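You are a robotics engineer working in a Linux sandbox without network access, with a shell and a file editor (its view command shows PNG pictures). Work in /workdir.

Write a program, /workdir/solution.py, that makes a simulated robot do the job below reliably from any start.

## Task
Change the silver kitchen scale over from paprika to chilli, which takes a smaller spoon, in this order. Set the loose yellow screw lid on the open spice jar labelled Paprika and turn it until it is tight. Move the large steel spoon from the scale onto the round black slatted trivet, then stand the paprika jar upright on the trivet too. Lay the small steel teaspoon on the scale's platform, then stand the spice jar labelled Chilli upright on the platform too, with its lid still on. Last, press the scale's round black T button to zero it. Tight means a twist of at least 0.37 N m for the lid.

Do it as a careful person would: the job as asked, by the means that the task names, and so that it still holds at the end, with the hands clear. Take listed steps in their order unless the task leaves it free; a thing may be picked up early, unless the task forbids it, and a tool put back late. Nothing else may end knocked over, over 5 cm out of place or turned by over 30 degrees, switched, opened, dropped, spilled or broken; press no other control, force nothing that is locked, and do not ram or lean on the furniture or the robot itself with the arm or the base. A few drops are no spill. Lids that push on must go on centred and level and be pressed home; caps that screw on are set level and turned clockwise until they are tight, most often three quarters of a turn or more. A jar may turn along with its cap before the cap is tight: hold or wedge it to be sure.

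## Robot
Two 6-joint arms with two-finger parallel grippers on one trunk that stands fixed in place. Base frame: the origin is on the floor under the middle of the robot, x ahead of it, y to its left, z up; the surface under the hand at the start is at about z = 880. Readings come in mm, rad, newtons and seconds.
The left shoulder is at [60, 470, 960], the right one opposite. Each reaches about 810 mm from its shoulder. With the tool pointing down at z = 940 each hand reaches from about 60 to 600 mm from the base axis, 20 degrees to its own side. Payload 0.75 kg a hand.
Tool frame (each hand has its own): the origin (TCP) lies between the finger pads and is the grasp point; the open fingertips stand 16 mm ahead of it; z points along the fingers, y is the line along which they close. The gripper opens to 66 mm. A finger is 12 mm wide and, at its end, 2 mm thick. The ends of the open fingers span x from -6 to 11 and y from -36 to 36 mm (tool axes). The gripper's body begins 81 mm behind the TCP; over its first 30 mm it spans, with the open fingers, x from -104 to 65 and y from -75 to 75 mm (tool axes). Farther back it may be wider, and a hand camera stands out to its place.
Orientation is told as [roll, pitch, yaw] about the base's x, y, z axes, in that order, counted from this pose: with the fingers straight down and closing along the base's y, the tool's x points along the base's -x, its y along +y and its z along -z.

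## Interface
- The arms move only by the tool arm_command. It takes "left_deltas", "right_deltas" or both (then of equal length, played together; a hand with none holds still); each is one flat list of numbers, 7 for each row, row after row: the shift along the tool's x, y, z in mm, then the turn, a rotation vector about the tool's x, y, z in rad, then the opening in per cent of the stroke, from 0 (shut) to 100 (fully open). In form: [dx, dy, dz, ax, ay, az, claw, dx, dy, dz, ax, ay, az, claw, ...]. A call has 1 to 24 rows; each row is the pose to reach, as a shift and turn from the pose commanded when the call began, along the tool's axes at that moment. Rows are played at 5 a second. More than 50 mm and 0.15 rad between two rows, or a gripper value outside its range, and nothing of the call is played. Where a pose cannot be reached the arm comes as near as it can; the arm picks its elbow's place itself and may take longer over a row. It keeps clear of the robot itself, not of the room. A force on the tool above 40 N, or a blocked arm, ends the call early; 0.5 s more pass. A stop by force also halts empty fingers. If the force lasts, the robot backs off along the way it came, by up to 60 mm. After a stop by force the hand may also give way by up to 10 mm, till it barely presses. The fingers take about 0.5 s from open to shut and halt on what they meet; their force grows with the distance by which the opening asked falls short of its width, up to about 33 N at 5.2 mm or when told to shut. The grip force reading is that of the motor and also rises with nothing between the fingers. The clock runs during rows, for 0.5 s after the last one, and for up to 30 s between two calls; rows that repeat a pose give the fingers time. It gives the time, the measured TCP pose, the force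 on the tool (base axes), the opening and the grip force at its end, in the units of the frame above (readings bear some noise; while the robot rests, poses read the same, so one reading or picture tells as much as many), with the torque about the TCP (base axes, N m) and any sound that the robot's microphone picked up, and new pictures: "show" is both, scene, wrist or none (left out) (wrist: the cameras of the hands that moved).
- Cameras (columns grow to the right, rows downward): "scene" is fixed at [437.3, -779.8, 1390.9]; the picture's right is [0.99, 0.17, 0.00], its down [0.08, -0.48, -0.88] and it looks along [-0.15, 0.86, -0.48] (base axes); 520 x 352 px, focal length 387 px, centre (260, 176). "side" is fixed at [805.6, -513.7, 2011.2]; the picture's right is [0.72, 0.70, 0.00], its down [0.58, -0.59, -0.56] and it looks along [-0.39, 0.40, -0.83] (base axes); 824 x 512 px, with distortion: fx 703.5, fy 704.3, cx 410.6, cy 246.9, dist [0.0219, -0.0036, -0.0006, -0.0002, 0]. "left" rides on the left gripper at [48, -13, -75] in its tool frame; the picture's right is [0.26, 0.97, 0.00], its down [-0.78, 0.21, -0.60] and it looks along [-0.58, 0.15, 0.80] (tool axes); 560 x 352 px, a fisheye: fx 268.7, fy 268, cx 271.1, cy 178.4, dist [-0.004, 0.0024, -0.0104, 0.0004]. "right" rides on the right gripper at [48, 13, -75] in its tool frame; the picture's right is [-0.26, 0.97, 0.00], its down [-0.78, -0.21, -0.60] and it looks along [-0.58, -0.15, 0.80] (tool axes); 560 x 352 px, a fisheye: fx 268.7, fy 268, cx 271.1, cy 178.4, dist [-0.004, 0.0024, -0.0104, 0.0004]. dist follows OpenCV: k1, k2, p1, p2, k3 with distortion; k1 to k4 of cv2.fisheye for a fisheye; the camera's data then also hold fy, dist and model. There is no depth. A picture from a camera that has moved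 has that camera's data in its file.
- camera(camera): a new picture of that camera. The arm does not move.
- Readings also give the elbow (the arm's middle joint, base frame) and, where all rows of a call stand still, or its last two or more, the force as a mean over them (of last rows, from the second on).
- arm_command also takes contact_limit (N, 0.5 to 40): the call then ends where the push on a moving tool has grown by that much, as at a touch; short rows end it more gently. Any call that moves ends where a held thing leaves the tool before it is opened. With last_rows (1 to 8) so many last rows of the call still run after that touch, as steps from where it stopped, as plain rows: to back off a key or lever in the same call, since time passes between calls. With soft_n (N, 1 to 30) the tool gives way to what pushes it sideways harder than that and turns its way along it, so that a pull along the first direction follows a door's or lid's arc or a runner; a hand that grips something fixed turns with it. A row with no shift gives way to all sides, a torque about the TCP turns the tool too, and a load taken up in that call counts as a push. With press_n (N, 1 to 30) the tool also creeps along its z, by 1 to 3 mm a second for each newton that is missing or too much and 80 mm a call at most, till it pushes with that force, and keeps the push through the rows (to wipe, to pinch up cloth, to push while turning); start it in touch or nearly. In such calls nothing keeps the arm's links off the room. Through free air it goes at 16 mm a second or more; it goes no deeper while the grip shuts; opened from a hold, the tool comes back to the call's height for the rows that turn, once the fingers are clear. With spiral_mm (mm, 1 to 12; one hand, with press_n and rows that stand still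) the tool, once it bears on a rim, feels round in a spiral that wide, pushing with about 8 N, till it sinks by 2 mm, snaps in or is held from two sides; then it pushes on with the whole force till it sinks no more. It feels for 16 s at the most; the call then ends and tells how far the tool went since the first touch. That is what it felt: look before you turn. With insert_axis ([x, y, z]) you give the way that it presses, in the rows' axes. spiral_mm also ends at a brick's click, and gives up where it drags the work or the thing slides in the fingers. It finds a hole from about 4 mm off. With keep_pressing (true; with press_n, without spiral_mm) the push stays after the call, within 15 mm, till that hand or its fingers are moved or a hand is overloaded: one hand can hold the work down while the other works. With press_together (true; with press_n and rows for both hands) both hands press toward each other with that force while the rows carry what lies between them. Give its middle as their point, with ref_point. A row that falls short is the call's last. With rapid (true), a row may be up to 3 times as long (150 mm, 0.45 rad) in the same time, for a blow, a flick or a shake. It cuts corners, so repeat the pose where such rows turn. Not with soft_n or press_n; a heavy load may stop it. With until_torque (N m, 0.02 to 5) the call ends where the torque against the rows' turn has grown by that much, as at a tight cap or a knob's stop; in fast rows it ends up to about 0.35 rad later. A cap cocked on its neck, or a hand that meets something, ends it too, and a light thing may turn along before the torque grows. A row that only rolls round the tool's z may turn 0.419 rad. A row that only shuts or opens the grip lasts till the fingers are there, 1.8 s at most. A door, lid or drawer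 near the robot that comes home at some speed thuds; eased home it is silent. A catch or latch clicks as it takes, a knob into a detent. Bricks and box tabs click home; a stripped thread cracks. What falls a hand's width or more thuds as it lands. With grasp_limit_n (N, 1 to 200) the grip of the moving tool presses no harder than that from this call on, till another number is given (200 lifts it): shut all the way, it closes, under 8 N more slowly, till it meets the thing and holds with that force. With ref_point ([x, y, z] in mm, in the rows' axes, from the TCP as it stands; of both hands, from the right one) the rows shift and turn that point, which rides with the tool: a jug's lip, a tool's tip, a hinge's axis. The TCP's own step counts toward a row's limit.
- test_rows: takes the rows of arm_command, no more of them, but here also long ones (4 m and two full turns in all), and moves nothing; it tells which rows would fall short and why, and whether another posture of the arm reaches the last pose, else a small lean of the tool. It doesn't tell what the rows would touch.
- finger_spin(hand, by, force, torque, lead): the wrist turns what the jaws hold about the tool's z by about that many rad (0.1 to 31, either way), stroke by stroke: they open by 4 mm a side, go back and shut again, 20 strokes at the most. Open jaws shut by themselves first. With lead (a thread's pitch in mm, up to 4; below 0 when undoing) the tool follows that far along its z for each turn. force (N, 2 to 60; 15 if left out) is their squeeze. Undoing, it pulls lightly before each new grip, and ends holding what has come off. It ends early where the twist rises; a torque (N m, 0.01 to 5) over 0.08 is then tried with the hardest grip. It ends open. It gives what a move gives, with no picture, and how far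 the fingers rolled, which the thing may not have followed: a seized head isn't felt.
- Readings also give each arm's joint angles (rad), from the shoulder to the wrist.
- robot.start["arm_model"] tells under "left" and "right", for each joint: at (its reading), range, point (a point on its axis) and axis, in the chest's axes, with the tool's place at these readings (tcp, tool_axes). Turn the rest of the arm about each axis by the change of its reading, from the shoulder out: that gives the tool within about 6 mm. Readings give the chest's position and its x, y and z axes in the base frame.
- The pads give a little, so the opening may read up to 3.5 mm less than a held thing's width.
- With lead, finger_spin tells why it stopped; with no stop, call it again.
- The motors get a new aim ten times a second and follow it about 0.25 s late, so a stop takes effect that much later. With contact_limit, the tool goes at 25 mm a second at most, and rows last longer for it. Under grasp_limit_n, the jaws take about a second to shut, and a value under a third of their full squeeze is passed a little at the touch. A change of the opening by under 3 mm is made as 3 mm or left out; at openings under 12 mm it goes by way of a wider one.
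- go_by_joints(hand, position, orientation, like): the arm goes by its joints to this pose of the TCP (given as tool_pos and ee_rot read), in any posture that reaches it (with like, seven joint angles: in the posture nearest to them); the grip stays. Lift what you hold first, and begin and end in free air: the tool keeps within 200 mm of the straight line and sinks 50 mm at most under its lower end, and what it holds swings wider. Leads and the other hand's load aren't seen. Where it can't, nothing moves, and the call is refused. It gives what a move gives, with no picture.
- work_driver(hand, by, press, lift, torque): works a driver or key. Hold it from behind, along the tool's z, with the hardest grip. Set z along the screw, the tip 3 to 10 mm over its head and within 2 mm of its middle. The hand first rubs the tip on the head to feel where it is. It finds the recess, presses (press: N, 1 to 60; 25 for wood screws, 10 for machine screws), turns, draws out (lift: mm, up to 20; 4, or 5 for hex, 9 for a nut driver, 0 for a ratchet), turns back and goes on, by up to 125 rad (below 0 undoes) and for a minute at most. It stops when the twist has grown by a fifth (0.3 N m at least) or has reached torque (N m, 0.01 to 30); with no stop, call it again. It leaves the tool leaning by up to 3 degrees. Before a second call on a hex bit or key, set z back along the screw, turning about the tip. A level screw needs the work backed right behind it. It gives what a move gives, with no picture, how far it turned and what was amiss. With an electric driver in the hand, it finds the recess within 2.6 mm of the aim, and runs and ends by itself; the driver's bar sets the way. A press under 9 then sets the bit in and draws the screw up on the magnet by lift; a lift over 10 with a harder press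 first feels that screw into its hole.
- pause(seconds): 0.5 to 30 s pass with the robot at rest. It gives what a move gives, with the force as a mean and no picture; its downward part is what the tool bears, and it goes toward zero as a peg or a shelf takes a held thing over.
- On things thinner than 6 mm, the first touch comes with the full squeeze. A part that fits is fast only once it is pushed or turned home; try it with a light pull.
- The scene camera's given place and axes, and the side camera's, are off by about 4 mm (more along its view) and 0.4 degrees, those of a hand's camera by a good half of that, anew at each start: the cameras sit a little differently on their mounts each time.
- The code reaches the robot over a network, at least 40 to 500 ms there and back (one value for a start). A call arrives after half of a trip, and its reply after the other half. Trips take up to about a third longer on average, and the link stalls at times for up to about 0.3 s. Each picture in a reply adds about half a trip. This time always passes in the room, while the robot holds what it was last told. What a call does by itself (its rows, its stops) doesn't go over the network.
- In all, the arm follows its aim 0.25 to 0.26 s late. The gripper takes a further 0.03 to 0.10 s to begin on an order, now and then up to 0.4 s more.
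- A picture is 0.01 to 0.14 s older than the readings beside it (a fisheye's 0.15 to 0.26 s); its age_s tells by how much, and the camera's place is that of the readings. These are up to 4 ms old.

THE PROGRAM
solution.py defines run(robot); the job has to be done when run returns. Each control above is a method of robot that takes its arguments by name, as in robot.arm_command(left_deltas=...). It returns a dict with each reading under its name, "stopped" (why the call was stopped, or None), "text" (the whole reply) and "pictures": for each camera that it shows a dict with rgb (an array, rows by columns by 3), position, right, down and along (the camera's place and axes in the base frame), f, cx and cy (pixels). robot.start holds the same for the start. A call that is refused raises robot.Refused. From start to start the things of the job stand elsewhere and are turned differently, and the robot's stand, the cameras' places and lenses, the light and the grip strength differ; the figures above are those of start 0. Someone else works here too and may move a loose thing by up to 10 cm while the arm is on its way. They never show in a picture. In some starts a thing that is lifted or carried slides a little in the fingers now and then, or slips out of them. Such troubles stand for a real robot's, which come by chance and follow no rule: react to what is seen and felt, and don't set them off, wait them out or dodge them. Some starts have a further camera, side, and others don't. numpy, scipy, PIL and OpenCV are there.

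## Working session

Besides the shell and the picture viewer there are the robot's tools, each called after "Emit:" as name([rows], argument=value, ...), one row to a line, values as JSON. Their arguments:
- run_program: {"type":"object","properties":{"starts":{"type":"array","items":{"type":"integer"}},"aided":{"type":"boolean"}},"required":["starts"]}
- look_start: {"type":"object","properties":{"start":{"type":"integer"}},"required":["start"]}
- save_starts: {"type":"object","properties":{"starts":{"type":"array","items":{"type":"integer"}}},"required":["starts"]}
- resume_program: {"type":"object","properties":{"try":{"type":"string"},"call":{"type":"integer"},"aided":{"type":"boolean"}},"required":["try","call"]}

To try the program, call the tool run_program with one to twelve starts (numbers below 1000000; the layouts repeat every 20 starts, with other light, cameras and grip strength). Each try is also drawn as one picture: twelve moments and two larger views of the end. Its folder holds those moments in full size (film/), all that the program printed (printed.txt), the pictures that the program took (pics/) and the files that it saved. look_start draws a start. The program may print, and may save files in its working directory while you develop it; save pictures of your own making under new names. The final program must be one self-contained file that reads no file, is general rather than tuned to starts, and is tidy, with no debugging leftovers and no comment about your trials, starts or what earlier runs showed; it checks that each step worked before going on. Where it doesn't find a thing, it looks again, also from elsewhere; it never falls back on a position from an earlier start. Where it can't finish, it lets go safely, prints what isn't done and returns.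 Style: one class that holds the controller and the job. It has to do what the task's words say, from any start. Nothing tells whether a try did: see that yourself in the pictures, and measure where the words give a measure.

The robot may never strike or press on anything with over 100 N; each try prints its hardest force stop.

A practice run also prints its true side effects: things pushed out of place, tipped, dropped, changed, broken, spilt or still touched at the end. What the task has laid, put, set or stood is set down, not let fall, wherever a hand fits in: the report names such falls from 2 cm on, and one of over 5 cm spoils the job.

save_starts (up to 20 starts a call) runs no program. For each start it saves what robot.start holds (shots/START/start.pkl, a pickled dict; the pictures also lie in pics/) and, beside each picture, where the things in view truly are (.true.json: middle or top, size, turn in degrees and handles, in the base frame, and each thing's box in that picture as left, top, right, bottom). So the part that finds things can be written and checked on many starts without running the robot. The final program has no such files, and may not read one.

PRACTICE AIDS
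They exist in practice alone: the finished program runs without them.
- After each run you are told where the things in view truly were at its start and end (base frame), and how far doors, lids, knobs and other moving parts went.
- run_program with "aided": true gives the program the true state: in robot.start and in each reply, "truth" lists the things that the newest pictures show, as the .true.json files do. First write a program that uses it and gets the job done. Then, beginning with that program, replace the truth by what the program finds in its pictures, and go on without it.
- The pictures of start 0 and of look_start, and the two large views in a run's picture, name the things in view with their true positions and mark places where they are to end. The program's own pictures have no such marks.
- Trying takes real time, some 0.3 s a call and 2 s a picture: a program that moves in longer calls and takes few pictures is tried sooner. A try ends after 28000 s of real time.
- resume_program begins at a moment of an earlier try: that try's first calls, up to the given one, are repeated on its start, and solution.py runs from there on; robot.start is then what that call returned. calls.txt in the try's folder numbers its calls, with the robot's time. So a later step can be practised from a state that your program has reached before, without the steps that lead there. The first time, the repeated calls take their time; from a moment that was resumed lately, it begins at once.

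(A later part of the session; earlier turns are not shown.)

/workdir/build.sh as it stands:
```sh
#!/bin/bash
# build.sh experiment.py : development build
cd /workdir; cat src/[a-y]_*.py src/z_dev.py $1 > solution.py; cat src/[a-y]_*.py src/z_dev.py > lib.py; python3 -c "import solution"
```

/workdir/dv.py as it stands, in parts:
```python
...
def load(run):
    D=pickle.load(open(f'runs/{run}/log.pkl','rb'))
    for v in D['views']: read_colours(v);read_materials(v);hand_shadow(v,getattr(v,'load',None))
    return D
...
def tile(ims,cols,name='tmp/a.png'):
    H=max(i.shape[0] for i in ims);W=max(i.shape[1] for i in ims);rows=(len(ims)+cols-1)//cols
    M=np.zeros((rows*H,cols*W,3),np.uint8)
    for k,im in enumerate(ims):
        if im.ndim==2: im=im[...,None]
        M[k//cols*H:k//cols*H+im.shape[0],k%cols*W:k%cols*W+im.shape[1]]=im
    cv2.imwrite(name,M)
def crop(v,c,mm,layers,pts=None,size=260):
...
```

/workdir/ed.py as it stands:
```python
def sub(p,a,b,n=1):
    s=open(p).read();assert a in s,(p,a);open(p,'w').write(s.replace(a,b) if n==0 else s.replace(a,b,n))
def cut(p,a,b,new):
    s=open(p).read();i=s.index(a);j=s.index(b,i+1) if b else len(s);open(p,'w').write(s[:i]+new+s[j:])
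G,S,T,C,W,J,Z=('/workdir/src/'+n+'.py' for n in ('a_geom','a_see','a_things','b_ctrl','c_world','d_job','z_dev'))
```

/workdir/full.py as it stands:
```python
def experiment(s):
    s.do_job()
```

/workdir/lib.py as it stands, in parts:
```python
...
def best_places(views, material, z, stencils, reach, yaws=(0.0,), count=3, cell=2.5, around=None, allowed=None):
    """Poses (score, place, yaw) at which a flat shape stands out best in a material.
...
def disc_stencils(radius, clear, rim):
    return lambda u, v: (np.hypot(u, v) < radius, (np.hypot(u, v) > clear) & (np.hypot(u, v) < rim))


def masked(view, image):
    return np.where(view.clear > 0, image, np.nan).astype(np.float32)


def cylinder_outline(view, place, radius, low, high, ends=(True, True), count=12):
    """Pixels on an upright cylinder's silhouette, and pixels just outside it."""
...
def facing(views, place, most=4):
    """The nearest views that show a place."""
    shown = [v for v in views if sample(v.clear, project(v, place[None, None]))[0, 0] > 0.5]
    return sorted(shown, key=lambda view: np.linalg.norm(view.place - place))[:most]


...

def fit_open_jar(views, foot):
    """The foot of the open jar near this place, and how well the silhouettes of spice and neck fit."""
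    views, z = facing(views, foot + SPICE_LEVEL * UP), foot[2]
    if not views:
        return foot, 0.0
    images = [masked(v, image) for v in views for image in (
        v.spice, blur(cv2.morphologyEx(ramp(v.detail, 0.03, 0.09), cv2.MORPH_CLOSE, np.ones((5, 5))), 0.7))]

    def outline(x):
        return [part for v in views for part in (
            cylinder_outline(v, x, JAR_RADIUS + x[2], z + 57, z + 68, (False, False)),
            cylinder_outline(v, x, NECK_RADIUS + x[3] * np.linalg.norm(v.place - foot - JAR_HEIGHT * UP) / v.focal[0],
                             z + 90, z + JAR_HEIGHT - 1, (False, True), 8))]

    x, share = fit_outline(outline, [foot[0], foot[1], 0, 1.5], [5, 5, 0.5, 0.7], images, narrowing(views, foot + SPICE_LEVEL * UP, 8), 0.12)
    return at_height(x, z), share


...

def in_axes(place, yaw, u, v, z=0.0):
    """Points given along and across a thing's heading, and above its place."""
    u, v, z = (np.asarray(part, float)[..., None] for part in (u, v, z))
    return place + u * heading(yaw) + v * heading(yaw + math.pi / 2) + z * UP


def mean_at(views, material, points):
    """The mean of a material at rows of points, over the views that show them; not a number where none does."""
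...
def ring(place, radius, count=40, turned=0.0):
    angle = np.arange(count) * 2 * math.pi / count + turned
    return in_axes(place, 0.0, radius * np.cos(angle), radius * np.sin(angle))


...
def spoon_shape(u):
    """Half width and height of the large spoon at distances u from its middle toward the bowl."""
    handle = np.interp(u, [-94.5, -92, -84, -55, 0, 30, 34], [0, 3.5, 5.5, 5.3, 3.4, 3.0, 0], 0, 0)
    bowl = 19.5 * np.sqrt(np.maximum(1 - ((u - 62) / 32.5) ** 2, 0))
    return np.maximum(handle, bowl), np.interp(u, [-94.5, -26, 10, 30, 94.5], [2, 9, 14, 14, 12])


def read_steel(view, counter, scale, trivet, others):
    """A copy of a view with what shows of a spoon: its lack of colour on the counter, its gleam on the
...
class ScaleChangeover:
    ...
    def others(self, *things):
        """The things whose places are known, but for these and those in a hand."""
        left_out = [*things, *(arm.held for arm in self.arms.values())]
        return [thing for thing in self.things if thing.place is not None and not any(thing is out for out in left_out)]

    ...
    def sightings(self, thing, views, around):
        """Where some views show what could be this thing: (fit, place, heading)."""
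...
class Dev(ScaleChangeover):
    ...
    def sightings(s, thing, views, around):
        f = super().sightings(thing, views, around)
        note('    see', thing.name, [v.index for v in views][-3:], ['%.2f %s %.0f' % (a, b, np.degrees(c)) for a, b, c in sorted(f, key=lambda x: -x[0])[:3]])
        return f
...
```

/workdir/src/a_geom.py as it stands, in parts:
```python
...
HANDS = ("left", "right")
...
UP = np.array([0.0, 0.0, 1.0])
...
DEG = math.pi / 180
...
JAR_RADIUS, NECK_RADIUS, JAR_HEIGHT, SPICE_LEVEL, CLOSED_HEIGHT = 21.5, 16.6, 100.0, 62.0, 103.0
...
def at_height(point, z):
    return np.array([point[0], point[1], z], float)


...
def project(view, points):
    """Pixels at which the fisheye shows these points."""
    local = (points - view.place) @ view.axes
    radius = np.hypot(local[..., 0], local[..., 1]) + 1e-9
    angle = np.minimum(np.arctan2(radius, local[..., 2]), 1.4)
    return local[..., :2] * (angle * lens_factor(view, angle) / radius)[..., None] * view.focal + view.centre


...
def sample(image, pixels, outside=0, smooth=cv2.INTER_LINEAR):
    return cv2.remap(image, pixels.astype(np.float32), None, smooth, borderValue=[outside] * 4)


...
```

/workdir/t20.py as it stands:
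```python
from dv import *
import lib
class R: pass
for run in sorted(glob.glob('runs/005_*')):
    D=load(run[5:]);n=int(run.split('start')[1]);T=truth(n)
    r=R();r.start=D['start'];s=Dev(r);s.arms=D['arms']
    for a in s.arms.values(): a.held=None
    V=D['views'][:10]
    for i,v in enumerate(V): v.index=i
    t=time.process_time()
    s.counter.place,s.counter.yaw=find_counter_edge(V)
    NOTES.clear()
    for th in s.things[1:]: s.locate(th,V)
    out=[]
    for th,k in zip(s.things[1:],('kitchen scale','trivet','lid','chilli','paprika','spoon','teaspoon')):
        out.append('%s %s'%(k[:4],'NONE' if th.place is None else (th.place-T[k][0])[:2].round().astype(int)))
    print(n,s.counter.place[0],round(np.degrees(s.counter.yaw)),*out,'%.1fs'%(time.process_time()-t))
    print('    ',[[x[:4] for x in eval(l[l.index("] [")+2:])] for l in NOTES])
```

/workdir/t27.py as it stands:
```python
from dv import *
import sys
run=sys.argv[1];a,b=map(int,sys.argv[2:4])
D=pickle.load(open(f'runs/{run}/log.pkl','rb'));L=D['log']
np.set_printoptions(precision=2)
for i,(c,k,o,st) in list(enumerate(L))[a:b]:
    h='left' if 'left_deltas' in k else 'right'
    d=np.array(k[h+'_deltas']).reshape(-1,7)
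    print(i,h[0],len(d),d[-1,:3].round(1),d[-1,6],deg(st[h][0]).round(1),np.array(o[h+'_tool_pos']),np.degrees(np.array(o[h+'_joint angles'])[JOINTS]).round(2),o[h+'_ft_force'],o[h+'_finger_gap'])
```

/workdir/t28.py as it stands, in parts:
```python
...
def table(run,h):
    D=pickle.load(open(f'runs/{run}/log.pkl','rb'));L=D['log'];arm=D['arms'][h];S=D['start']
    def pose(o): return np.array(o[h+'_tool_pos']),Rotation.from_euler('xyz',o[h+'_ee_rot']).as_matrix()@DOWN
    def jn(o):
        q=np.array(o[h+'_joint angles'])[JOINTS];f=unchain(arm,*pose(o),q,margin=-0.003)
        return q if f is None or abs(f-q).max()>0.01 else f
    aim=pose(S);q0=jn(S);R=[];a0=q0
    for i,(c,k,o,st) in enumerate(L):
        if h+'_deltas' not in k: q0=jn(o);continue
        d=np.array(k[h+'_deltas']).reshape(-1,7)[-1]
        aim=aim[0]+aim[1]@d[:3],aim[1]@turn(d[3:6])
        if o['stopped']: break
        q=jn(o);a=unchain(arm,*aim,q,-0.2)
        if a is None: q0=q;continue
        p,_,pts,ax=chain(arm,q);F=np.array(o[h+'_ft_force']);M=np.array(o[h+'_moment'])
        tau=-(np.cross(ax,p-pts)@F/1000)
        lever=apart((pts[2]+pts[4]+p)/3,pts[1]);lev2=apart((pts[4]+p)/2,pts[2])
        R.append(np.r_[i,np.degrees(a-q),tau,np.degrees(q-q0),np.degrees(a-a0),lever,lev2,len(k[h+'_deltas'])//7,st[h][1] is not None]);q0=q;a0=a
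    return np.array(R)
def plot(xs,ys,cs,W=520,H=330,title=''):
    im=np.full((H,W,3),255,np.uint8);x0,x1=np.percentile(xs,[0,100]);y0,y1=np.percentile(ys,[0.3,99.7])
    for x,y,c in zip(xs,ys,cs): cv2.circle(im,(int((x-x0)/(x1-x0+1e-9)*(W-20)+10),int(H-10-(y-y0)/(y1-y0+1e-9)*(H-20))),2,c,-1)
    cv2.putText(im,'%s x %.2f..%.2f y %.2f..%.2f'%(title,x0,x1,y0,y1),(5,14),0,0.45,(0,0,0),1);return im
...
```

View /workdir/tmp/a.png

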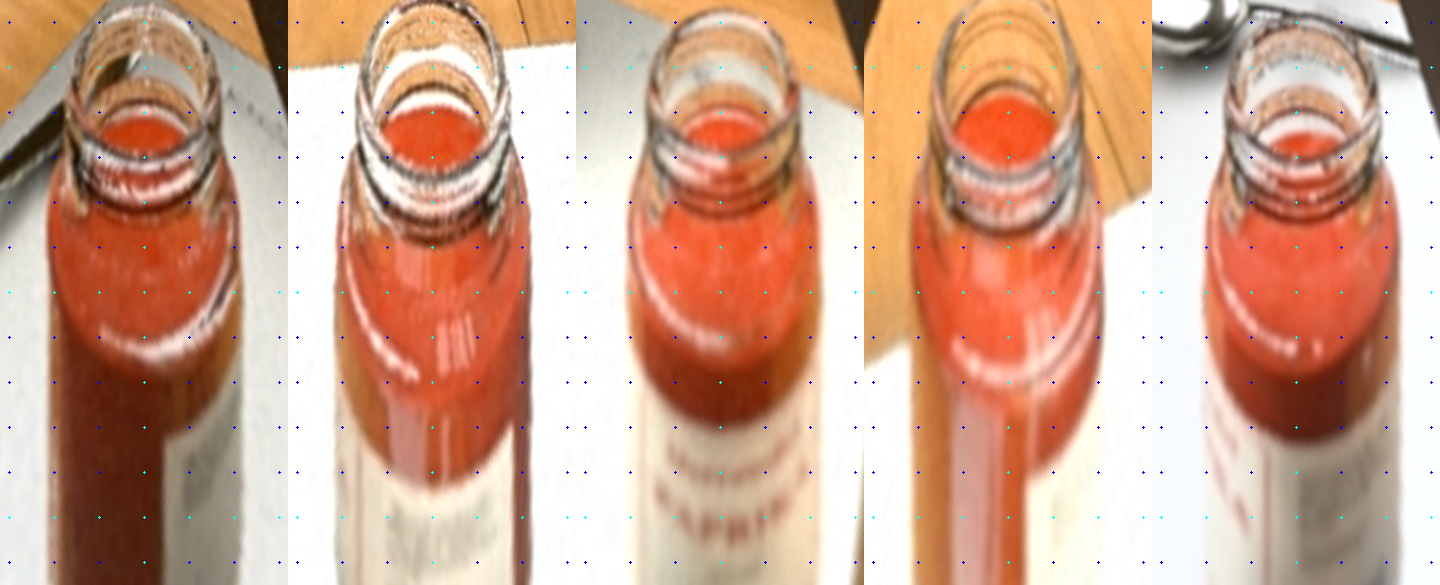

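```bash
cd /workdir && python3 - <<'E'
from ed import *
cut(S,'def fit_open_jar','def in_axes','''def edge_strength(view, foot, shifts, *cylinder):
    """For each shift of a cylinder, by how much the colour changes more across its silhouette than just outside."""
    (pixels, outside), *moved = (cylinder_outline(view, foot + nudge, *cylinder) for nudge in np.eye(4, 3, -1))
    points = pixels + np.tensordot(shifts, [part[0] - pixels for part in moved[:2]], 1)
    colour = masked(view, np.dstack([view.light, view.red, view.warm / 2]))
    changes = [np.sqrt(np.linalg.norm(sample(colour, points + (out + 1) * (outside - pixels), np.nan)
                                      - sample(colour, points + (out - 1) * (outside - pixels), np.nan), axis=-1)) for out in (0, 4.5)]
    return np.minimum(changes[0], 0.8) - np.minimum(changes[1], 0.8)


def fit_open_jar(views, foot):
    """The foot of the open jar near this place, and how well the silhouettes of its body and neck fit."""
    views, z = facing(views, foot + SPICE_LEVEL * UP), foot[2]
    if not views:
        return foot, 0.0
    for step in (1.2, 0.25):
        shifts, fits = (np.indices((21, 21)).reshape(2, -1).T - 10) * step, 1.0
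        for cylinder in ((JAR_RADIUS - 0.2, z + 12, z + 72, (False, False), 20), (NECK_RADIUS, z + 90, z + JAR_HEIGHT - 1, (False, True), 10)):
            edges = np.hstack([edge_strength(view, foot, shifts, *cylinder) for view in views])
            fits = fits * np.sqrt(np.maximum(np.nansum(edges, 1) / np.maximum(np.isfinite(edges).sum(1), 0.6 * edges.shape[1]), 0.001))
        foot = foot + np.r_[shifts[fits.argmax()], 0]
    return foot, fits.max()


def find_open_jars(views, level, height, around, allowed):
    """Open jars (fit, foot, 0) of this height that stand at this level."""
    found = []
    for score, place, _ in best_places(views, "spice", level + SPICE_LEVEL, disc_stencils(15, 34, 44), 45, around=around, allowed=allowed):
        if score > 0.25:
            foot, fit = fit_open_jar(views, at_height(place, level))
            if not np.nanmean(np.r_[0, mean_at(views, "yellow", ring(foot + height * UP, 10, 12)[None])[0]]) > 0.5:
                found.append((fit, foot, 0.0))
    return [jar for jar in found if jar[0] > 0.0]


''')
sub(S,"return np.where(view.clear > 0, image, np.nan).astype(np.float32)","return np.where(view.clear.T > 0, image.T, np.nan).T.astype(np.float32, order=\"C\")")
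E
./build.sh full.py; cat > t31.py <<'E'
from dv import *
import sys
class R: pass
def mk(D,things=None):
    r=R();r.start=D['start'];s=Dev(r);s.arms=D['arms']
    for a in s.arms.values(): a.held=None
    for i,v in enumerate(D['views']): v.index=i
    if things:
        s.things=copy.deepcopy(things)
        for t in s.things: setattr(s,{'large spoon':'spoon'}.get(t.name,t.name.split()[0]),t)
    return s
if __name__=='__main__':
  for run,sets in (('009_start121',[range(10),[12,13],[12],[13]]),('010_start122',[range(10),[12,13],[12],[13]]),('010_start123',[range(10),[12,13],[21,22],[30,31],[39,40],[48,49],[12],[13]]),('010_start130',[range(10),[12,13],[17],[18],[17,18],[21,22]]),('010_start131',[range(10),[12,13],[21,22],[12],[13]])):
    D=load(run);print(run)
    for ids in sets:
        s=mk(D,D['views'][10].things);V=[D['views'][i] for i in ids];t=time.process_time()
        f=s.sightings(s.paprika,V,s.paprika.place if len(V)<10 else None)
        print('  ',list(ids)[-2:],['%.2f %s'%(a,b-s.paprika.place) for a,b,c in sorted(f,key=lambda x:-x[0])],'%.1fs'%(time.process_time()-t))
E
python3 t31.py; python3 t20.py | cut -c1-260
```

```text
009_start121
   [8, 9] ['0.42 [-0.7 -0.6  0. ]', '0.42 [-0.6 -0.5  0. ]', '0.38 [-0.6  0.4  0. ]'] 0.8s
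   [12, 13] ['0.41 [-0.6 -0.7  0. ]', '0.41 [-0.7 -0.8  0. ]', '0.37 [ 0.5 -0.1  0. ]', '0.06 [ 118.1 -133.1  -18. ]', '0.05 [ 115.2 -153.8  -18. ]', '0.05 [ 115.4 -153.9  -18. ]'] 0.2s
   [12] ['0.44 [-1.1 -1.2  0. ]', '0.44 [-1.1 -1.1  0. ]', '0.44 [-1.1 -1.2  0. ]', '0.06 [ 118.1 -133.1  -18. ]', '0.05 [ 115.2 -153.8  -18. ]', '0.05 [ 115.4 -153.9  -18. ]'] 0.2s
   [13] ['0.41 [0.4 1.  0. ]', '0.41 [0.5 1.7 0. ]', '0.16 [ 1.4 15.8  0. ]'] 0.1s
010_start122
   [8, 9] ['0.38 [0.2 0.2 0. ]', '0.38 [0.1 0.  0. ]', '0.38 [0. 0. 0.]'] 0.5s
   [12, 13] ['0.40 [0.6 0.2 0. ]', '0.40 [0.6 0.2 0. ]', '0.13 [-1.4 -3.   0. ]', '0.03 [  99.5 -143.9  -18. ]', '0.03 [ 101.  -151.2  -18. ]'] 0.2s
   [12] ['0.39 [0.5 0.  0. ]', '0.39 [0.6 0.2 0. ]', '0.39 [2.9 1.1 0. ]', '0.03 [  99.5 -143.9  -18. ]', '0.03 [ 101.  -151.2  -18. ]'] 0.1s
   [13] ['0.43 [0.6 0.8 0. ]', '0.43 [0.6 0.8 0. ]', '0.43 [0.6 0.6 0. ]'] 0.1s
010_start123
   [8, 9] ['0.25 [-0.1 -0.4  0. ]', '0.25 [ 0.  -0.5  0. ]', '0.25 [-0.  -0.6  0. ]'] 0.6s
   [12, 13] ['0.36 [ 0.5 -0.2  0. ]', '0.36 [ 0.4 -0.3  0. ]', '0.35 [ 0.5 -0.2  0. ]', '0.13 [-137.4 -167.6  -18. ]'] 0.2s
   [21, 22] ['0.35 [0.6 0.1 0. ]', '0.35 [ 0.5 -0.1  0. ]', '0.35 [ 0.6 -0.1  0. ]', '0.12 [-137.1 -167.   -18. ]'] 0.2s
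   [30, 31] ['0.34 [0.6 0.3 0. ]', '0.34 [0.8 0.4 0. ]', '0.34 [0.6 0.2 0. ]', '0.12 [-131.1 -153.2  -18. ]'] 0.2s
   [39, 40] ['0.35 [-0.1 -0.7  0. ]', '0.35 [-0.2 -0.8  0. ]', '0.35 [ 0.2 -0.4  0. ]', '0.12 [-131.1 -154.2  -18. ]'] 0.2s
   [48, 49] ['0.36 [-0.6 -0.3  0. ]', '0.36 [-0.6 -0.4  0. ]', '0.36 [-0.4 -0.3  0. ]', '0.10 [-137.6 -167.2  -18. ]'] 0.2s
   [12] ['0.39 [ 0.5 -0.2  0. ]', '0.39 [ 0.2 -0.4  0. ]', '0.39 [-0.5 -0.7  0. ]', '0.13 [-137.4 -167.6  -18. ]'] 0.1s
   [13] ['0.31 [ 0.6 -0.1  0. ]', '0.31 [ 0.6 -0.2  0. ]', '0.31 [0.6 0.  0. ]', '0.17 [ -1.8 -15.5 -18. ]'] 0.1s
010_start130
   [8, 9] ['0.40 [ 0.2 -0.2  0. ]', '0.40 [ 0.1 -0.1  0. ]', '0.39 [-0.3 -0.2  0. ]', '0.11 [-130.3 -230.8  -18. ]', '0.09 [-144.3 -264.   -18. ]'] 0.6s
   [12, 13] ['0.42 [0.5 0.6 0. ]', '0.41 [0.6 0.8 0. ]', '0.15 [-3.5 -2.4  0. ]', '0.04 [  71.1 -130.2  -18. ]', '0.04 [  71.  -130.1  -18. ]'] 0.1s
   [17] ['0.46 [0.1 0.2 0. ]', '0.46 [0.  0.2 0. ]', '0.16 [-12.2   3.9   0. ]'] 0.1s
   [18] ['0.43 [1.8 1.8 0. ]', '0.42 [1.8 1.9 0. ]', '0.42 [1.7 1.9 0. ]'] 0.1s
   [17, 18] ['0.43 [-0.1  0.3  0. ]', '0.43 [-0.1  0.2  0. ]', '0.43 [-0.1  0.5  0. ]'] 0.1s
   [21, 22] ['0.38 [0.1 0.2 0. ]', '0.38 [0.1 0.2 0. ]', '0.34 [1.  0.5 0. ]', '0.04 [  79.8 -133.9  -18. ]'] 0.1s
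010_start131
   [8, 9] ['0.36 [ 0.1 -0.3  0. ]', '0.35 [ 0.3 -0.3  0. ]', '0.35 [ 0.4 -0.4  0. ]', '0.13 [ -11.6 -166.8  -18. ]'] 0.5s
   [12, 13] ['0.37 [0.3 0.5 0. ]', '0.37 [0.4 0.7 0. ]', '0.37 [0.3 0.6 0. ]'] 0.2s
   [21, 22] ['0.40 [0.3 0.2 0. ]', '0.39 [0.4 0.2 0. ]', '0.39 [0.6 0.5 0. ]'] 0.2s
   [12] ['0.40 [-0.9 -0.4  0. ]', '0.40 [-0.9 -0.5  0. ]', '0.40 [-0.9 -0.2  0. ]'] 0.1s
   [13] ['0.39 [0.6 1.3 0. ]', '0.38 [0.5 1.3 0. ]', '0.38 [0.4 1.2 0. ]'] 0.1s
101 198.0 1 kitc [-5  1] triv [-1  1] lid [-4  0] chil [-5 -3] papr [-5  1] spoo [-3  1] teas [-7 -6] 8.5s
     [['0.88'], ['1.00'], ['0.89', '0.86'], ['0.72'], ['0.39', '0.38', '0.38'], ['0.49', '0.45', '0.28'], ['0.61', '0.55', '0.33']]
102 200.0 -1 kitc [ 1 -6] triv [-3 -2] lid [ 0 -4] chil [-2 -2] papr [ 0 -5] spoo [  1 -10] teas [ 3 -1] 7.6s
     [['0.94'], ['1.00'], ['0.91', '0.89', '0.89'], ['0.90'], ['0.37', '0.37', '0.37'], ['0.55', '0.48', '0.32'], ['0.57', '0.57', '0.28']]
103 202.0 0 kitc [-1  3] triv [2 7] lid [0 4] chil [1 5] papr [-1  4] spoo [1 3] teas [-2  4] 7.7s
     [['0.93'], ['1.00'], ['0.97', '0.97', '0.91'], ['0.93', '0.77'], ['0.34', '0.34', '0.34'], ['0.52', '0.51', '0.39'], ['0.65', '0.65', '0.65']]
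104 200.0 0 kitc [ 0 -4] triv [-3  0] lid [-1 -3] chil [-1 -2] papr [-1 -4] spoo [ 1 -4] teas [1 2] 7.7s
     [['0.94'], ['1.00'], ['0.91', '0.91', '0.89'], ['0.92'], ['0.44', '0.44', '0.11'], ['0.47', '0.31', '0.28'], ['0.61', '0.61', '0.56']]
105 198.0 0 kitc [-5  1] triv [-1  3] lid [-4  1] chil [-2  2] papr [-5  1] spoo [-7  3] teas [-3  3] 8.1s
     [['0.94'], ['0.90'], ['0.80', '0.79', '0.76'], ['0.96'], ['0.39', '0.39', '0.22'], ['0.54', '0.51', '0.47'], ['0.70', '0.70', '0.69']]
106 200.0 1 kitc [-4  3] triv [1 3] lid [-3  2] chil [-1  3] papr [-3  3] spoo [-8  1] teas [-4 -1] 7.8s
     [['0.89'], ['0.85'], ['0.92', '0.83'], ['0.89', '0.89', '0.87'], ['0.40', '0.40', '0.40'], ['0.53', '0.53', '0.51'], ['0.70', '0.69', '0.62']]
107 204.0 0 kitc [1 1] triv [4 1] lid [2 0] chil [2 2] papr [1 2] spoo [4 2] teas [1 5] 7.8s
     [['0.81'], ['1.00'], ['0.78', '0.78', '0.77'], ['0.84'], ['0.43', '0.42', '0.40'], ['0.48', '0.46', '0.33'], ['0.62', '0.62', '0.56']]
108 202.0 0 kitc [ 1 -1] triv [3 0] lid [ 1 -2] chil [ 2 -1] papr [ 1 -1] spoo [-4 -2] teas [ 0 -4] 7.6s
     [['0.89'], ['0.94'], ['0.77', '0.75', '0.75'], ['0.83', '0.82'], ['0.36', '0.36', '0.33'], ['0.52', '0.51', '0.49'], ['0.71', '0.71', '0.70']]
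110 248.0 1 kitc [-5  4] triv [3 7] lid [-2  3] chil [0 5] papr [-6  4] spoo [-8  2] teas [-6  8] 7.6s
     [['0.77'], ['0.89'], ['0.91'], ['0.87'], ['0.38', '0.38', '0.38'], ['0.61', '0.60', '0.58'], ['0.51', '0.51']]
111 246.0 0 kitc [-5 -1] triv [-5  1] lid [-5  0] chil [-5  0] papr [-6  0] spoo [-5 -1] teas [-3  3] 7.5s
     [['0.91'], ['1.00'], ['0.89', '0.81', '0.73'], ['0.85'], ['0.43', '0.41', '0.40'], ['0.56', '0.53', '0.53'], ['0.59', '0.59', '0.33']]
112 208.0 -1 kitc [ 9 -6] triv [ 5 -5] lid [ 8 -5] chil [ 7 -5] papr [ 8 -7] spoo [12 -8] teas [ 8 -4] 7.5s
     [['0.90'], ['1.00'], ['0.93', '0.93'], ['0.99', '0.99', '0.99'], ['0.42', '0.42', '0.42'], ['0.41', '0.37', '0.37'], ['0.71', '0.71', '0.70']]
116 202.0 0 kitc [ 0 -1] triv [0 1] lid [0 0] chil [0 0] papr [ 0 -1] spoo [ 1 -2] teas [ 1 -6] 7.2s
     [['0.91'], ['0.88'], ['0.95', '0.95', '0.89'], ['1.00'], ['0.32', '0.31', '0.31'], ['0.46', '0.46', '0.44'], ['0.52', '0.44']]
```

```bash
cd /workdir && python3 - <<'E'
from ed import *
sub(S,"if jar[0] > 0.0]","if jar[0] > 0.21]")
E
grep -n -B8 -A4 "touch 13.3" runs/010_start130/notes.txt | cut -c1-200; python3 - <<'E'
import pickle
D=pickle.load(open('/workdir/runs/010_start130/log.pkl','rb')) if 0 else None
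E
python3 - <<'E'
from t28 import *
D=pickle.load(open('runs/010_start130/log.pkl','rb'))
print([i for i,l in enumerate(D['log']) if l[3]['left'][1]=='large spoon'])
E
```

```text
62-    see trivet [34] ['1.00 [ 386.9 -234.5  898. ] -67']
63-LEG large spoon left [451.4 266.2 918.4 354.7  30. ] -> [468.  -29.6 900.4 270.   30. ] 0.4s
64-  look 35 left pick/bring call 167 t 271.1 n 97 [ 0.1 -1.2  0.6]
65-    see large spoon [35] ['0.68 [460.7 268.  898. ] 175', '0.68 [461.2 267.9 898. ] 175', '0.63 [467.3 270.1 898. ] 177']
66-  look 36 left pick/bring call 170 t 276.6 n 131 [-1.  -1.6  0.5]
67-    handle 0.91 [460.8 269.5 898. ] 176.0
68-  carry 21 gap 5.3 z 933.0 933.0 mid [459.3 120.1 932.9 -47.1  30.2] 0.0s
69-  look 37 left put/bring call 181 t 292.1 n 66 [-1.9  1.3  0.6]
70:  touch 13.3 [ 0.9 -3.1] [-22.9, 23.5, -3.4] gap 5.3
71-  look 39 left put/bring call 188 t 300.6 n 60 [-0.1  0.9 -0.6]
72-    see large spoon [39] ['0.53 [471.  -50.8 880. ] 91', '0.48 [471.1 -37.6 880. ] 91']
73-LEG large spoon right [471.  -47.1 899.8  91.1  15. ] -> [ 402.8 -249.5  917.8   23.    15. ] 0.0s
74-  look 40 right pick/bring call 191 t 310.4 n 68 [-0.3 -0.9 -0.2]
[141, 142, 143, 144, 145, 146, 147]
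```

```bash
cd /workdir && python3 t27.py 010_start130 141 151; python3 - <<'E'
from t28 import *
R=table('010_start130','left');np.set_printoptions(precision=2)
for r in R[(R[:,0]>141)&(R[:,0]<151)]: print(int(r[0]),int(r[27]),'lead',r[[1,2,3,4,5,6]],'moved',r[[13,14,15,16,17]],'cmd',r[[19,20,21,22,23]])
E
```

```text
141 l 23 [ -33.4 -294.6   39.4] 0.0 [470.1 -30.3 918.3 -90.1  30. ] [470.2 -38.5 916.1] [ 45.49  52.48  38.67  20.23  66.52 -49.5 ] [-24.0, 24.0, -3.7] 5.3
142 l 2 [ -7.1  -0.7 -13.9] 0.0 [467.7 -29.3 908.4 -90.   29.4] [467.8 -37.3 906.1] [ 45.61  52.6   40.22  20.51  65.78 -49.79] [26.2, -26.1, 0.4] 5.3
143 l 2 [-2.4  0.2 -3.5] 0.0 [467.4 -29.3 912.3 -90.1  29.7] [467.5 -37.4 910. ] [ 45.61  52.2   40.28  20.51  65.78 -49.68] [25.3, -25.0, 0.2] 5.3
144 l 2 [-1.   0.3 -1.1] 0.0 [467.6 -29.6 914.  -90.1  29.8] [467.7 -37.7 911.7] [ 45.61  52.02  40.39  20.51  65.72 -49.68] [15.6, -14.2, -2.9] 5.3
145 l 2 [10.3  0.4 25.4] 0.0 [468.9 -32.7 913.6 -90.1  30.7] [470.  -43.9 911.2] [ 45.89  53.11  38.67  20.4   65.09 -49.68] [-22.9, 23.5, -3.4] 5.3
146 l 2 [-4.4  2.2 -6.3] 0.0 [469.7 -33.7 921.1 -90.3  31.1] [470.8 -45.  918.6] [ 45.78  53.8   36.1   20.63  67.09 -49.27] [-24.3, 23.4, -4.3] 5.3
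147 l 3 [0. 0. 0.] 55.0 [469.5 -34.2 921.5 -90.1  31.2] [470.6 -45.5 919. ] [ 45.78  53.8   35.98  20.91  67.09 -48.99] [-17.9, 17.9, -1.9] 36.2
148 l 12 [  31.7    7.1 -173.5] 55.0 [ 468.4   80.5 1036.   -90.    31.9] [ 473.3   69.8 1032.9] [ 36.21  30.6   56.38  24.18  73.28 -56.89] [15.2, -11.4, 1.7] 36.2
149 l 3 [0. 0. 0.] 100.0 [ 468.5   80.7 1036.4  -90.1   31.9] [ 473.4   70.  1033.3] [ 36.21  30.48  56.38  24.12  73.28 -57.01] [13.9, -11.7, 1.9] 66.0
150 l 16 [ 210.5 -177.7 -205.4] 100.0 [ 278.9  359.2 1098.3  -17.4    0.3] [ 290.3  354.6 1099.8] [ 27.9  -19.88 102.79  -1.72  95.4    9.91] [10.7, -6.0, 5.3] 66.0
142 2 lead [ 0.15 -2.88  1.24  0.16 -0.68 -0.39] moved [ 0.06  0.2   1.32  0.15 -0.6 ] cmd [ 0.03 -2.45  2.11  0.23 -1.14]
143 2 lead [ 0.14 -2.97  1.41  0.21 -0.97 -0.49] moved [ 0.01 -0.42  0.13  0.06  0.03] cmd [ 0.   -0.51  0.3   0.12 -0.26]
144 2 lead [ 0.13 -3.    1.52  0.28 -1.08 -0.4 ] moved [ 0.01 -0.19  0.1   0.01 -0.17] cmd [-0.   -0.21  0.21  0.08 -0.28]
145 2 lead [-0.02 -0.53  1.29  0.42 -0.87 -0.39] moved [ 0.31  1.08 -1.7  -0.17 -0.57] cmd [ 0.16  3.54 -1.94 -0.03 -0.37]
146 2 lead [-0.09 -0.71  1.61  0.4  -1.18 -0.07] moved [-0.15  0.61 -2.49  0.31  1.87] cmd [-0.22  0.43 -2.17  0.29  1.57]
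147 3 lead [-0.09 -0.76  1.72  0.23 -1.2  -0.37] moved [-0.    0.04 -0.11  0.18  0.03] cmd [0. 0. 0. 0. 0.]
148 12 lead [ 0.02 -2.03  0.36 -0.21 -0.17 -0.04] moved [ -9.5  -23.18  20.32   3.29   6.33] cmd [ -9.39 -24.46  18.96   2.85   7.36]
149 3 lead [ 0.05 -2.03  0.43 -0.21 -0.25  0.05] moved [-0.03 -0.01 -0.07  0.    0.07] cmd [0. 0. 0. 0. 0.]
150 16 lead [-0.03 -0.87  0.25 -0.21  0.5   0.51] moved [ -8.25 -50.54  46.62 -25.92  21.84] cmd [ -8.33 -49.38  46.44 -25.92  22.59]
```

```bash
cd /workdir && sed -i 's|tau=-(np.cross(ax,p-pts)@F/1000)|tau=-(np.cross(ax,pts[4]-pts)@F/1000)|; s|lev2=apart((pts\[4\]+p)/2,pts\[2\])|lev2=apart(pts[4],pts[2])*0+(pts[4]-pts[2])[2]|' t28.py && cat > t32.py <<'E'
from t28 import *
ims=[]
for run,h in (('010_start131','left'),('010_start130','left'),('010_start123','left')):
    R=table(run,h)
    cs=lambda j:[(0,0,255) if m>0.25 else (255,0,0) if m<-0.25 else (190,230,190) for m in R[:,13+j]]
    ims+=[plot(R[:,25],R[:,8],cs(1),400,330,'sh/lever'),plot(R[:,26],R[:,9],cs(2),400,330,'el/fore dz'),plot(R[:,2],R[:,8],cs(1),400,330,'sh/lead'),plot(R[:,3],R[:,9],cs(2),400,330,'el/lead')]
tile(ims,4)
E
python3 t32.py
```

```text
(no output)
```

View /workdir/tmp/a.png

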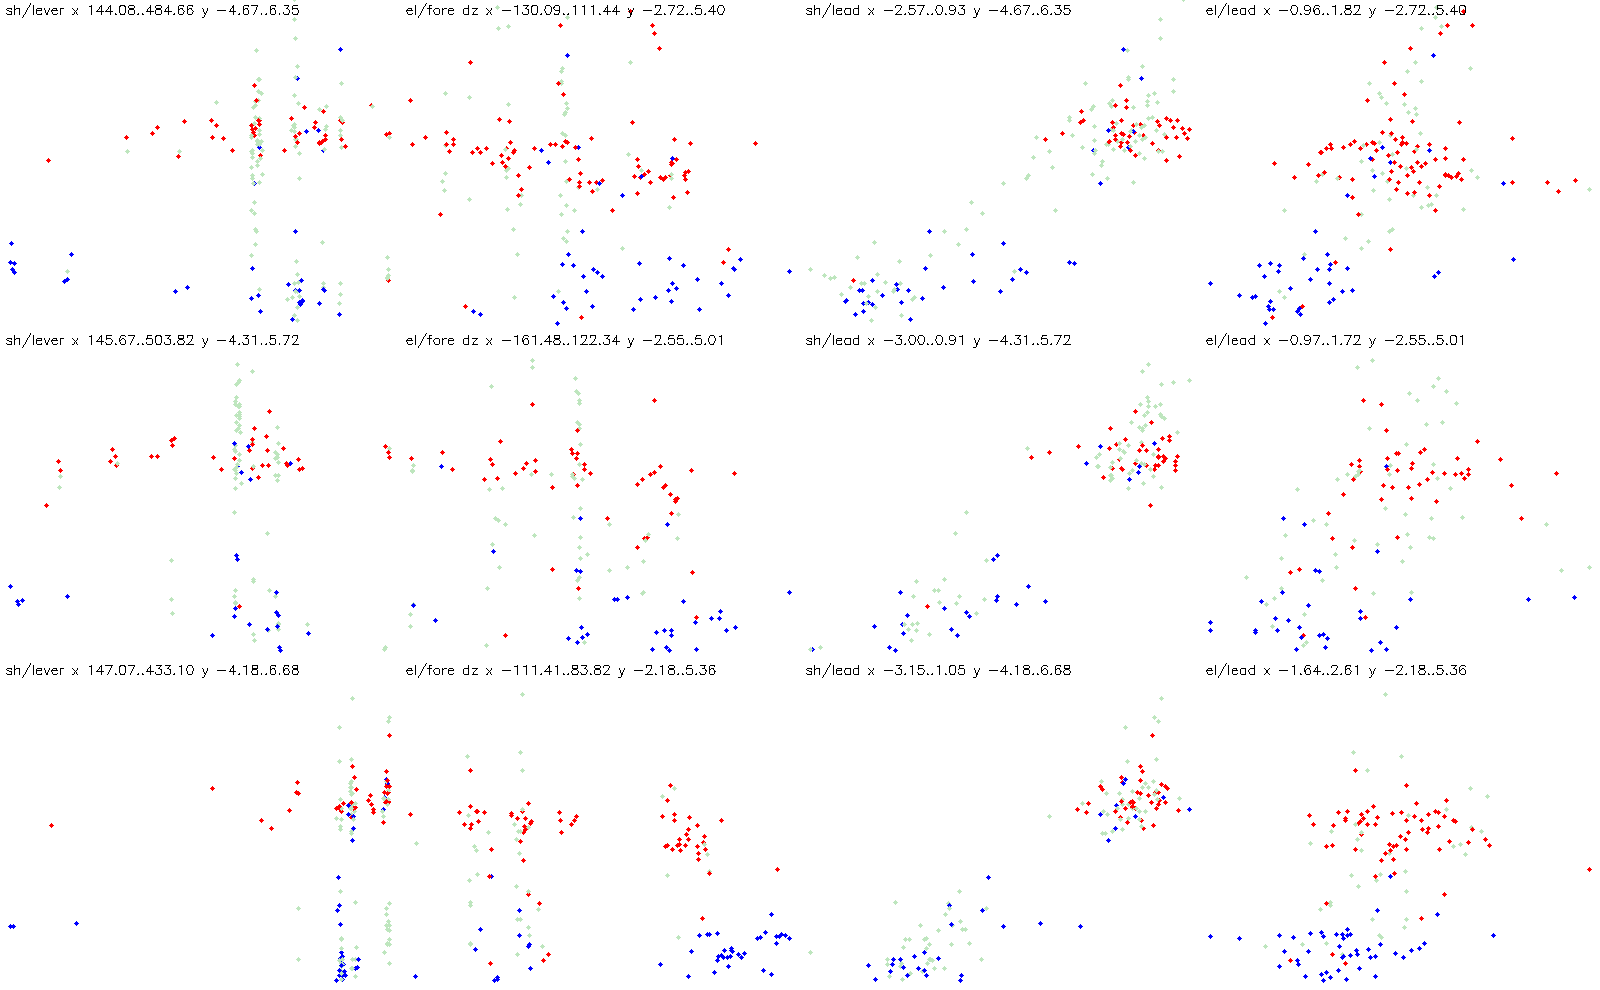

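```bash
cd /workdir && cat > t33.py <<'E'
from t28 import *
np.set_printoptions(precision=2)
for run in ('009_start121','010_start131','010_start130','010_start123','010_start122'):
  for h in HANDS:
    R=table(run,h)
    if len(R)<40: continue
    out=[]
    for j in (1,2):
        ok=(R[1:,27]<=3)&(np.diff(R[:,0])==1);dl=np.diff(R[:,1+j])[ok];dt=np.diff(R[:,7+j])[ok]
        k=(dl@dt)/(dt@dt);up=R[R[:,13+j]<-1,7+j];dn=R[R[:,13+j]>1,7+j]
        out.append('deg/Nm %.2f res %.2f up %s dn %s'%(k,np.std(dl-k*dt),np.percentile(up,[15,50,85]),np.percentile(dn,[15,50,85])))
    print(run,h,len(R),*out,sep=' | ')
    if h=='left':
        s=[]
        for j in (0,3,4,5):
            m=R[:,13+j];s.append(np.median(R[m>.3,1+j])-np.median(R[m<-.3,1+j]))
        print('     small widths',np.array(s))
E
python3 t33.py
```

```text
009_start121 | left | 161 | deg/Nm 0.31 res 0.35 up [-3.76 -2.96 -2.27] dn [1.51 1.79 2.42] | deg/Nm 0.13 res 0.34 up [-2.87 -2.31 -1.54] dn [1.51 2.12 2.33]
     small widths [ 0.12 -0.06  0.39  0.47]
009_start121 | right | 60 | deg/Nm 0.33 res 0.33 up [-3.48 -2.63 -1.82] dn [1.65 1.75 2.27] | deg/Nm 0.14 res 0.39 up [-2.19 -1.66 -1.11] dn [0.4  1.25 1.8 ]
010_start131 | left | 181 | deg/Nm 0.31 res 0.33 up [-3.99 -3.28  0.47] dn [1.61 1.91 2.4 ] | deg/Nm 0.11 res 0.31 up [-2.23 -1.52  0.72] dn [0.57 1.31 1.9 ]
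     small widths [0.15 0.15 0.32 0.4 ]
010_start131 | right | 52 | deg/Nm 0.28 res 0.28 up [-3.16 -2.48 -2.14] dn [1.57 1.8  2.32] | deg/Nm 0.13 res 0.23 up [-2.13 -1.92 -0.76] dn [-0.9   1.54  2.05]
010_start130 | left | 137 | deg/Nm 0.32 res 0.32 up [-3.76 -2.71  1.62] dn [1.56 1.92 2.5 ] | deg/Nm 0.13 res 0.31 up [-2.26 -2.01 -1.31] dn [0.04 1.61 2.03]
     small widths [ 0.09 -0.1   0.2   0.47]
010_start130 | right | 60 | deg/Nm 0.32 res 0.35 up [-3.57 -2.92 -2.34] dn [1.55 1.87 2.6 ] | deg/Nm 0.13 res 0.29 up [-2.52 -2.15 -1.5 ] dn [0.15 1.89 2.2 ]
010_start123 | left | 150 | deg/Nm 0.36 res 0.37 up [-4.02 -2.89  1.76] dn [1.7  2.01 2.38] | deg/Nm 0.15 res 0.42 up [-1.87 -1.51 -1.11] dn [0.8  1.42 1.89]
     small widths [ 0.12 -0.08  0.15  0.32]
010_start122 | left | 102 | deg/Nm 0.27 res 0.26 up [-3.38 -2.55  0.61] dn [1.51 1.71 2.23] | deg/Nm 0.16 res 0.23 up [-2.59 -2.32 -1.97] dn [1.45 1.97 2.2 ]
     small widths [ 0.06 -0.22  0.55  0.58]
```

```bash
cd /workdir && cat > t34.py <<'E'
from t31 import *
ims=[]
for k in sys.argv[1:]:
    run,ids,name=k.split(':');D=load(run)
    for i in ids.split(','):
        v=D['views'][int(i)];s=mk(D,v.things);th=getattr(s,name)
        f=sorted(s.sightings(th,[v],th.place),key=lambda x:-x[0]);print(run,i,['%.2f %s %.0f'%(a,b,np.degrees(c)) for a,b,c in f])
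        pl,yaw=(f[0][1],f[0][2]) if f else (th.place,th.yaw)
        w=read_steel(v,s.counter,s.scale,s.trivet,s.others(th,s.counter,s.scale,s.trivet))
        u=np.linspace(-94,94,60);hf,hh=spoon_shape(u);pts=np.vstack([project(v,in_axes(pl,yaw,u*th.size,sd*hf*th.size,hh*th.size)) for sd in (1,-1)])
        ims.append(np.vstack([crop(v,pl,120,[v.rgb],None,320),crop(v,pl,120,[masked(w,w.steel)],pts[::3],320)]))
tile(ims,5)
E
python3 t34.py 010_start122:30,31:spoon 010_start130:39:spoon 010_start131:44:spoon 010_start131:53:teaspoon
```

```text
010_start122 30 ['0.40 [365.5   3.2 880. ] 179', '0.26 [341.  210.6 898. ] -104', '0.26 [245.2   7.2 880. ] -5']
010_start122 31 ['0.46 [352.5   2.4 880. ] -178', '0.45 [352.5  -1.2 880. ] 178', '0.32 [339.9 212.9 898. ] -102', '0.29 [339.  180.7 898. ] -90', '0.26 [245.4   8.4 880. ] -6']
010_start130 39 ['0.53 [471.  -50.8 880. ] 91', '0.48 [471.1 -37.6 880. ] 91']
010_start131 44 ['0.47 [ 362.2 -230.2  898. ] -18', '0.44 [ 376.3 -231.5  898. ] -16']
010_start131 53 ['0.36 [320.1 181.2 880. ] -115', '0.25 [373.6 133.2 898. ] -95']
```

View /workdir/tmp/a.png

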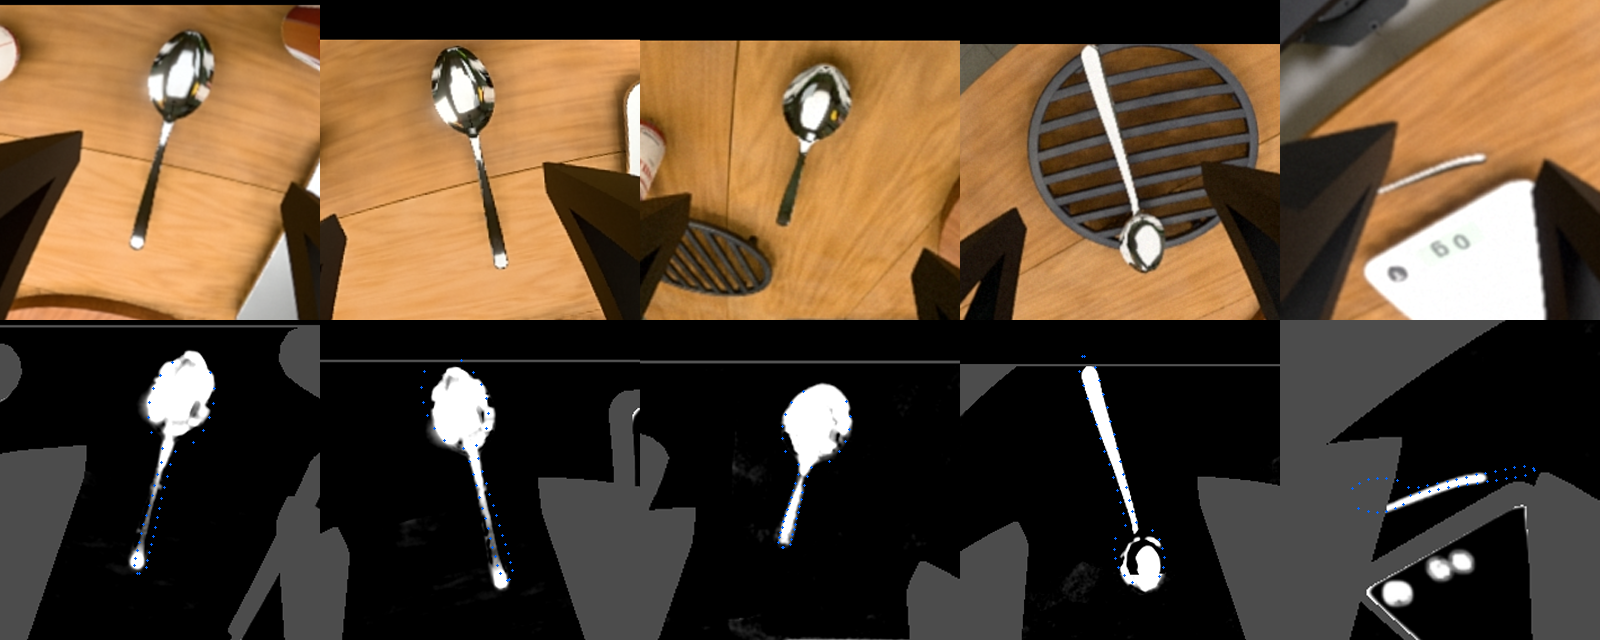

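```bash
cd /workdir && python3 - <<'E'
import json,glob
S=set()
for f in glob.glob('shots/*/pics/*.true.json'):
    for t in json.load(open(f))['things']:
        if 'spoon' in t['name']: S.add((t['name'],tuple(t['size']),(t.get('centre') or t.get('top'))[2]))
print(S)
E
cat > t35.py <<'E'
from t31 import *
ims=[]
for run,i,name,c,yaw in (('010_start122',30,'spoon',(359,3.2,880),179),('010_start122',31,'spoon',(359,1,880),180),('010_start130',35,'spoon',(460.7,268,898),175),('010_start131',44,'spoon',(369,-230.7,898),-18)):
    D=load(run);v=D['views'][i];yaw*=DEG;c=np.array(c,float)
    u=np.arange(-110,110,1/6.);w=np.arange(-28,28,1/6.);U,Wd=np.meshgrid(u,w);hf,hh=spoon_shape(U)
    im=sample(v.rgb,project(v,in_axes(c,yaw,U,Wd,hh)),smooth=cv2.INTER_CUBIC)[:,:,::-1].copy()
    for uu in np.arange(-94,95,3.):
        for sd in (1,-1): cv2.circle(im,(int((uu+110)*6),int((sd*spoon_shape(uu)[0]+28)*6)),1,(255,0,0),-1)
    for uu in range(-100,101,10): cv2.line(im,((uu+110)*6,0),((uu+110)*6,10+10*(uu%50==0)),(255,0,0))
    ims.append(im[20:-20] if 0 else im)
tile(ims,1)
E
python3 t35.py
```

```text
{('teaspoon', (140.0, 29.0, 14.0), 887.0), ('spoon', (189.0, 39.0, 18.0), 907.0)}
```

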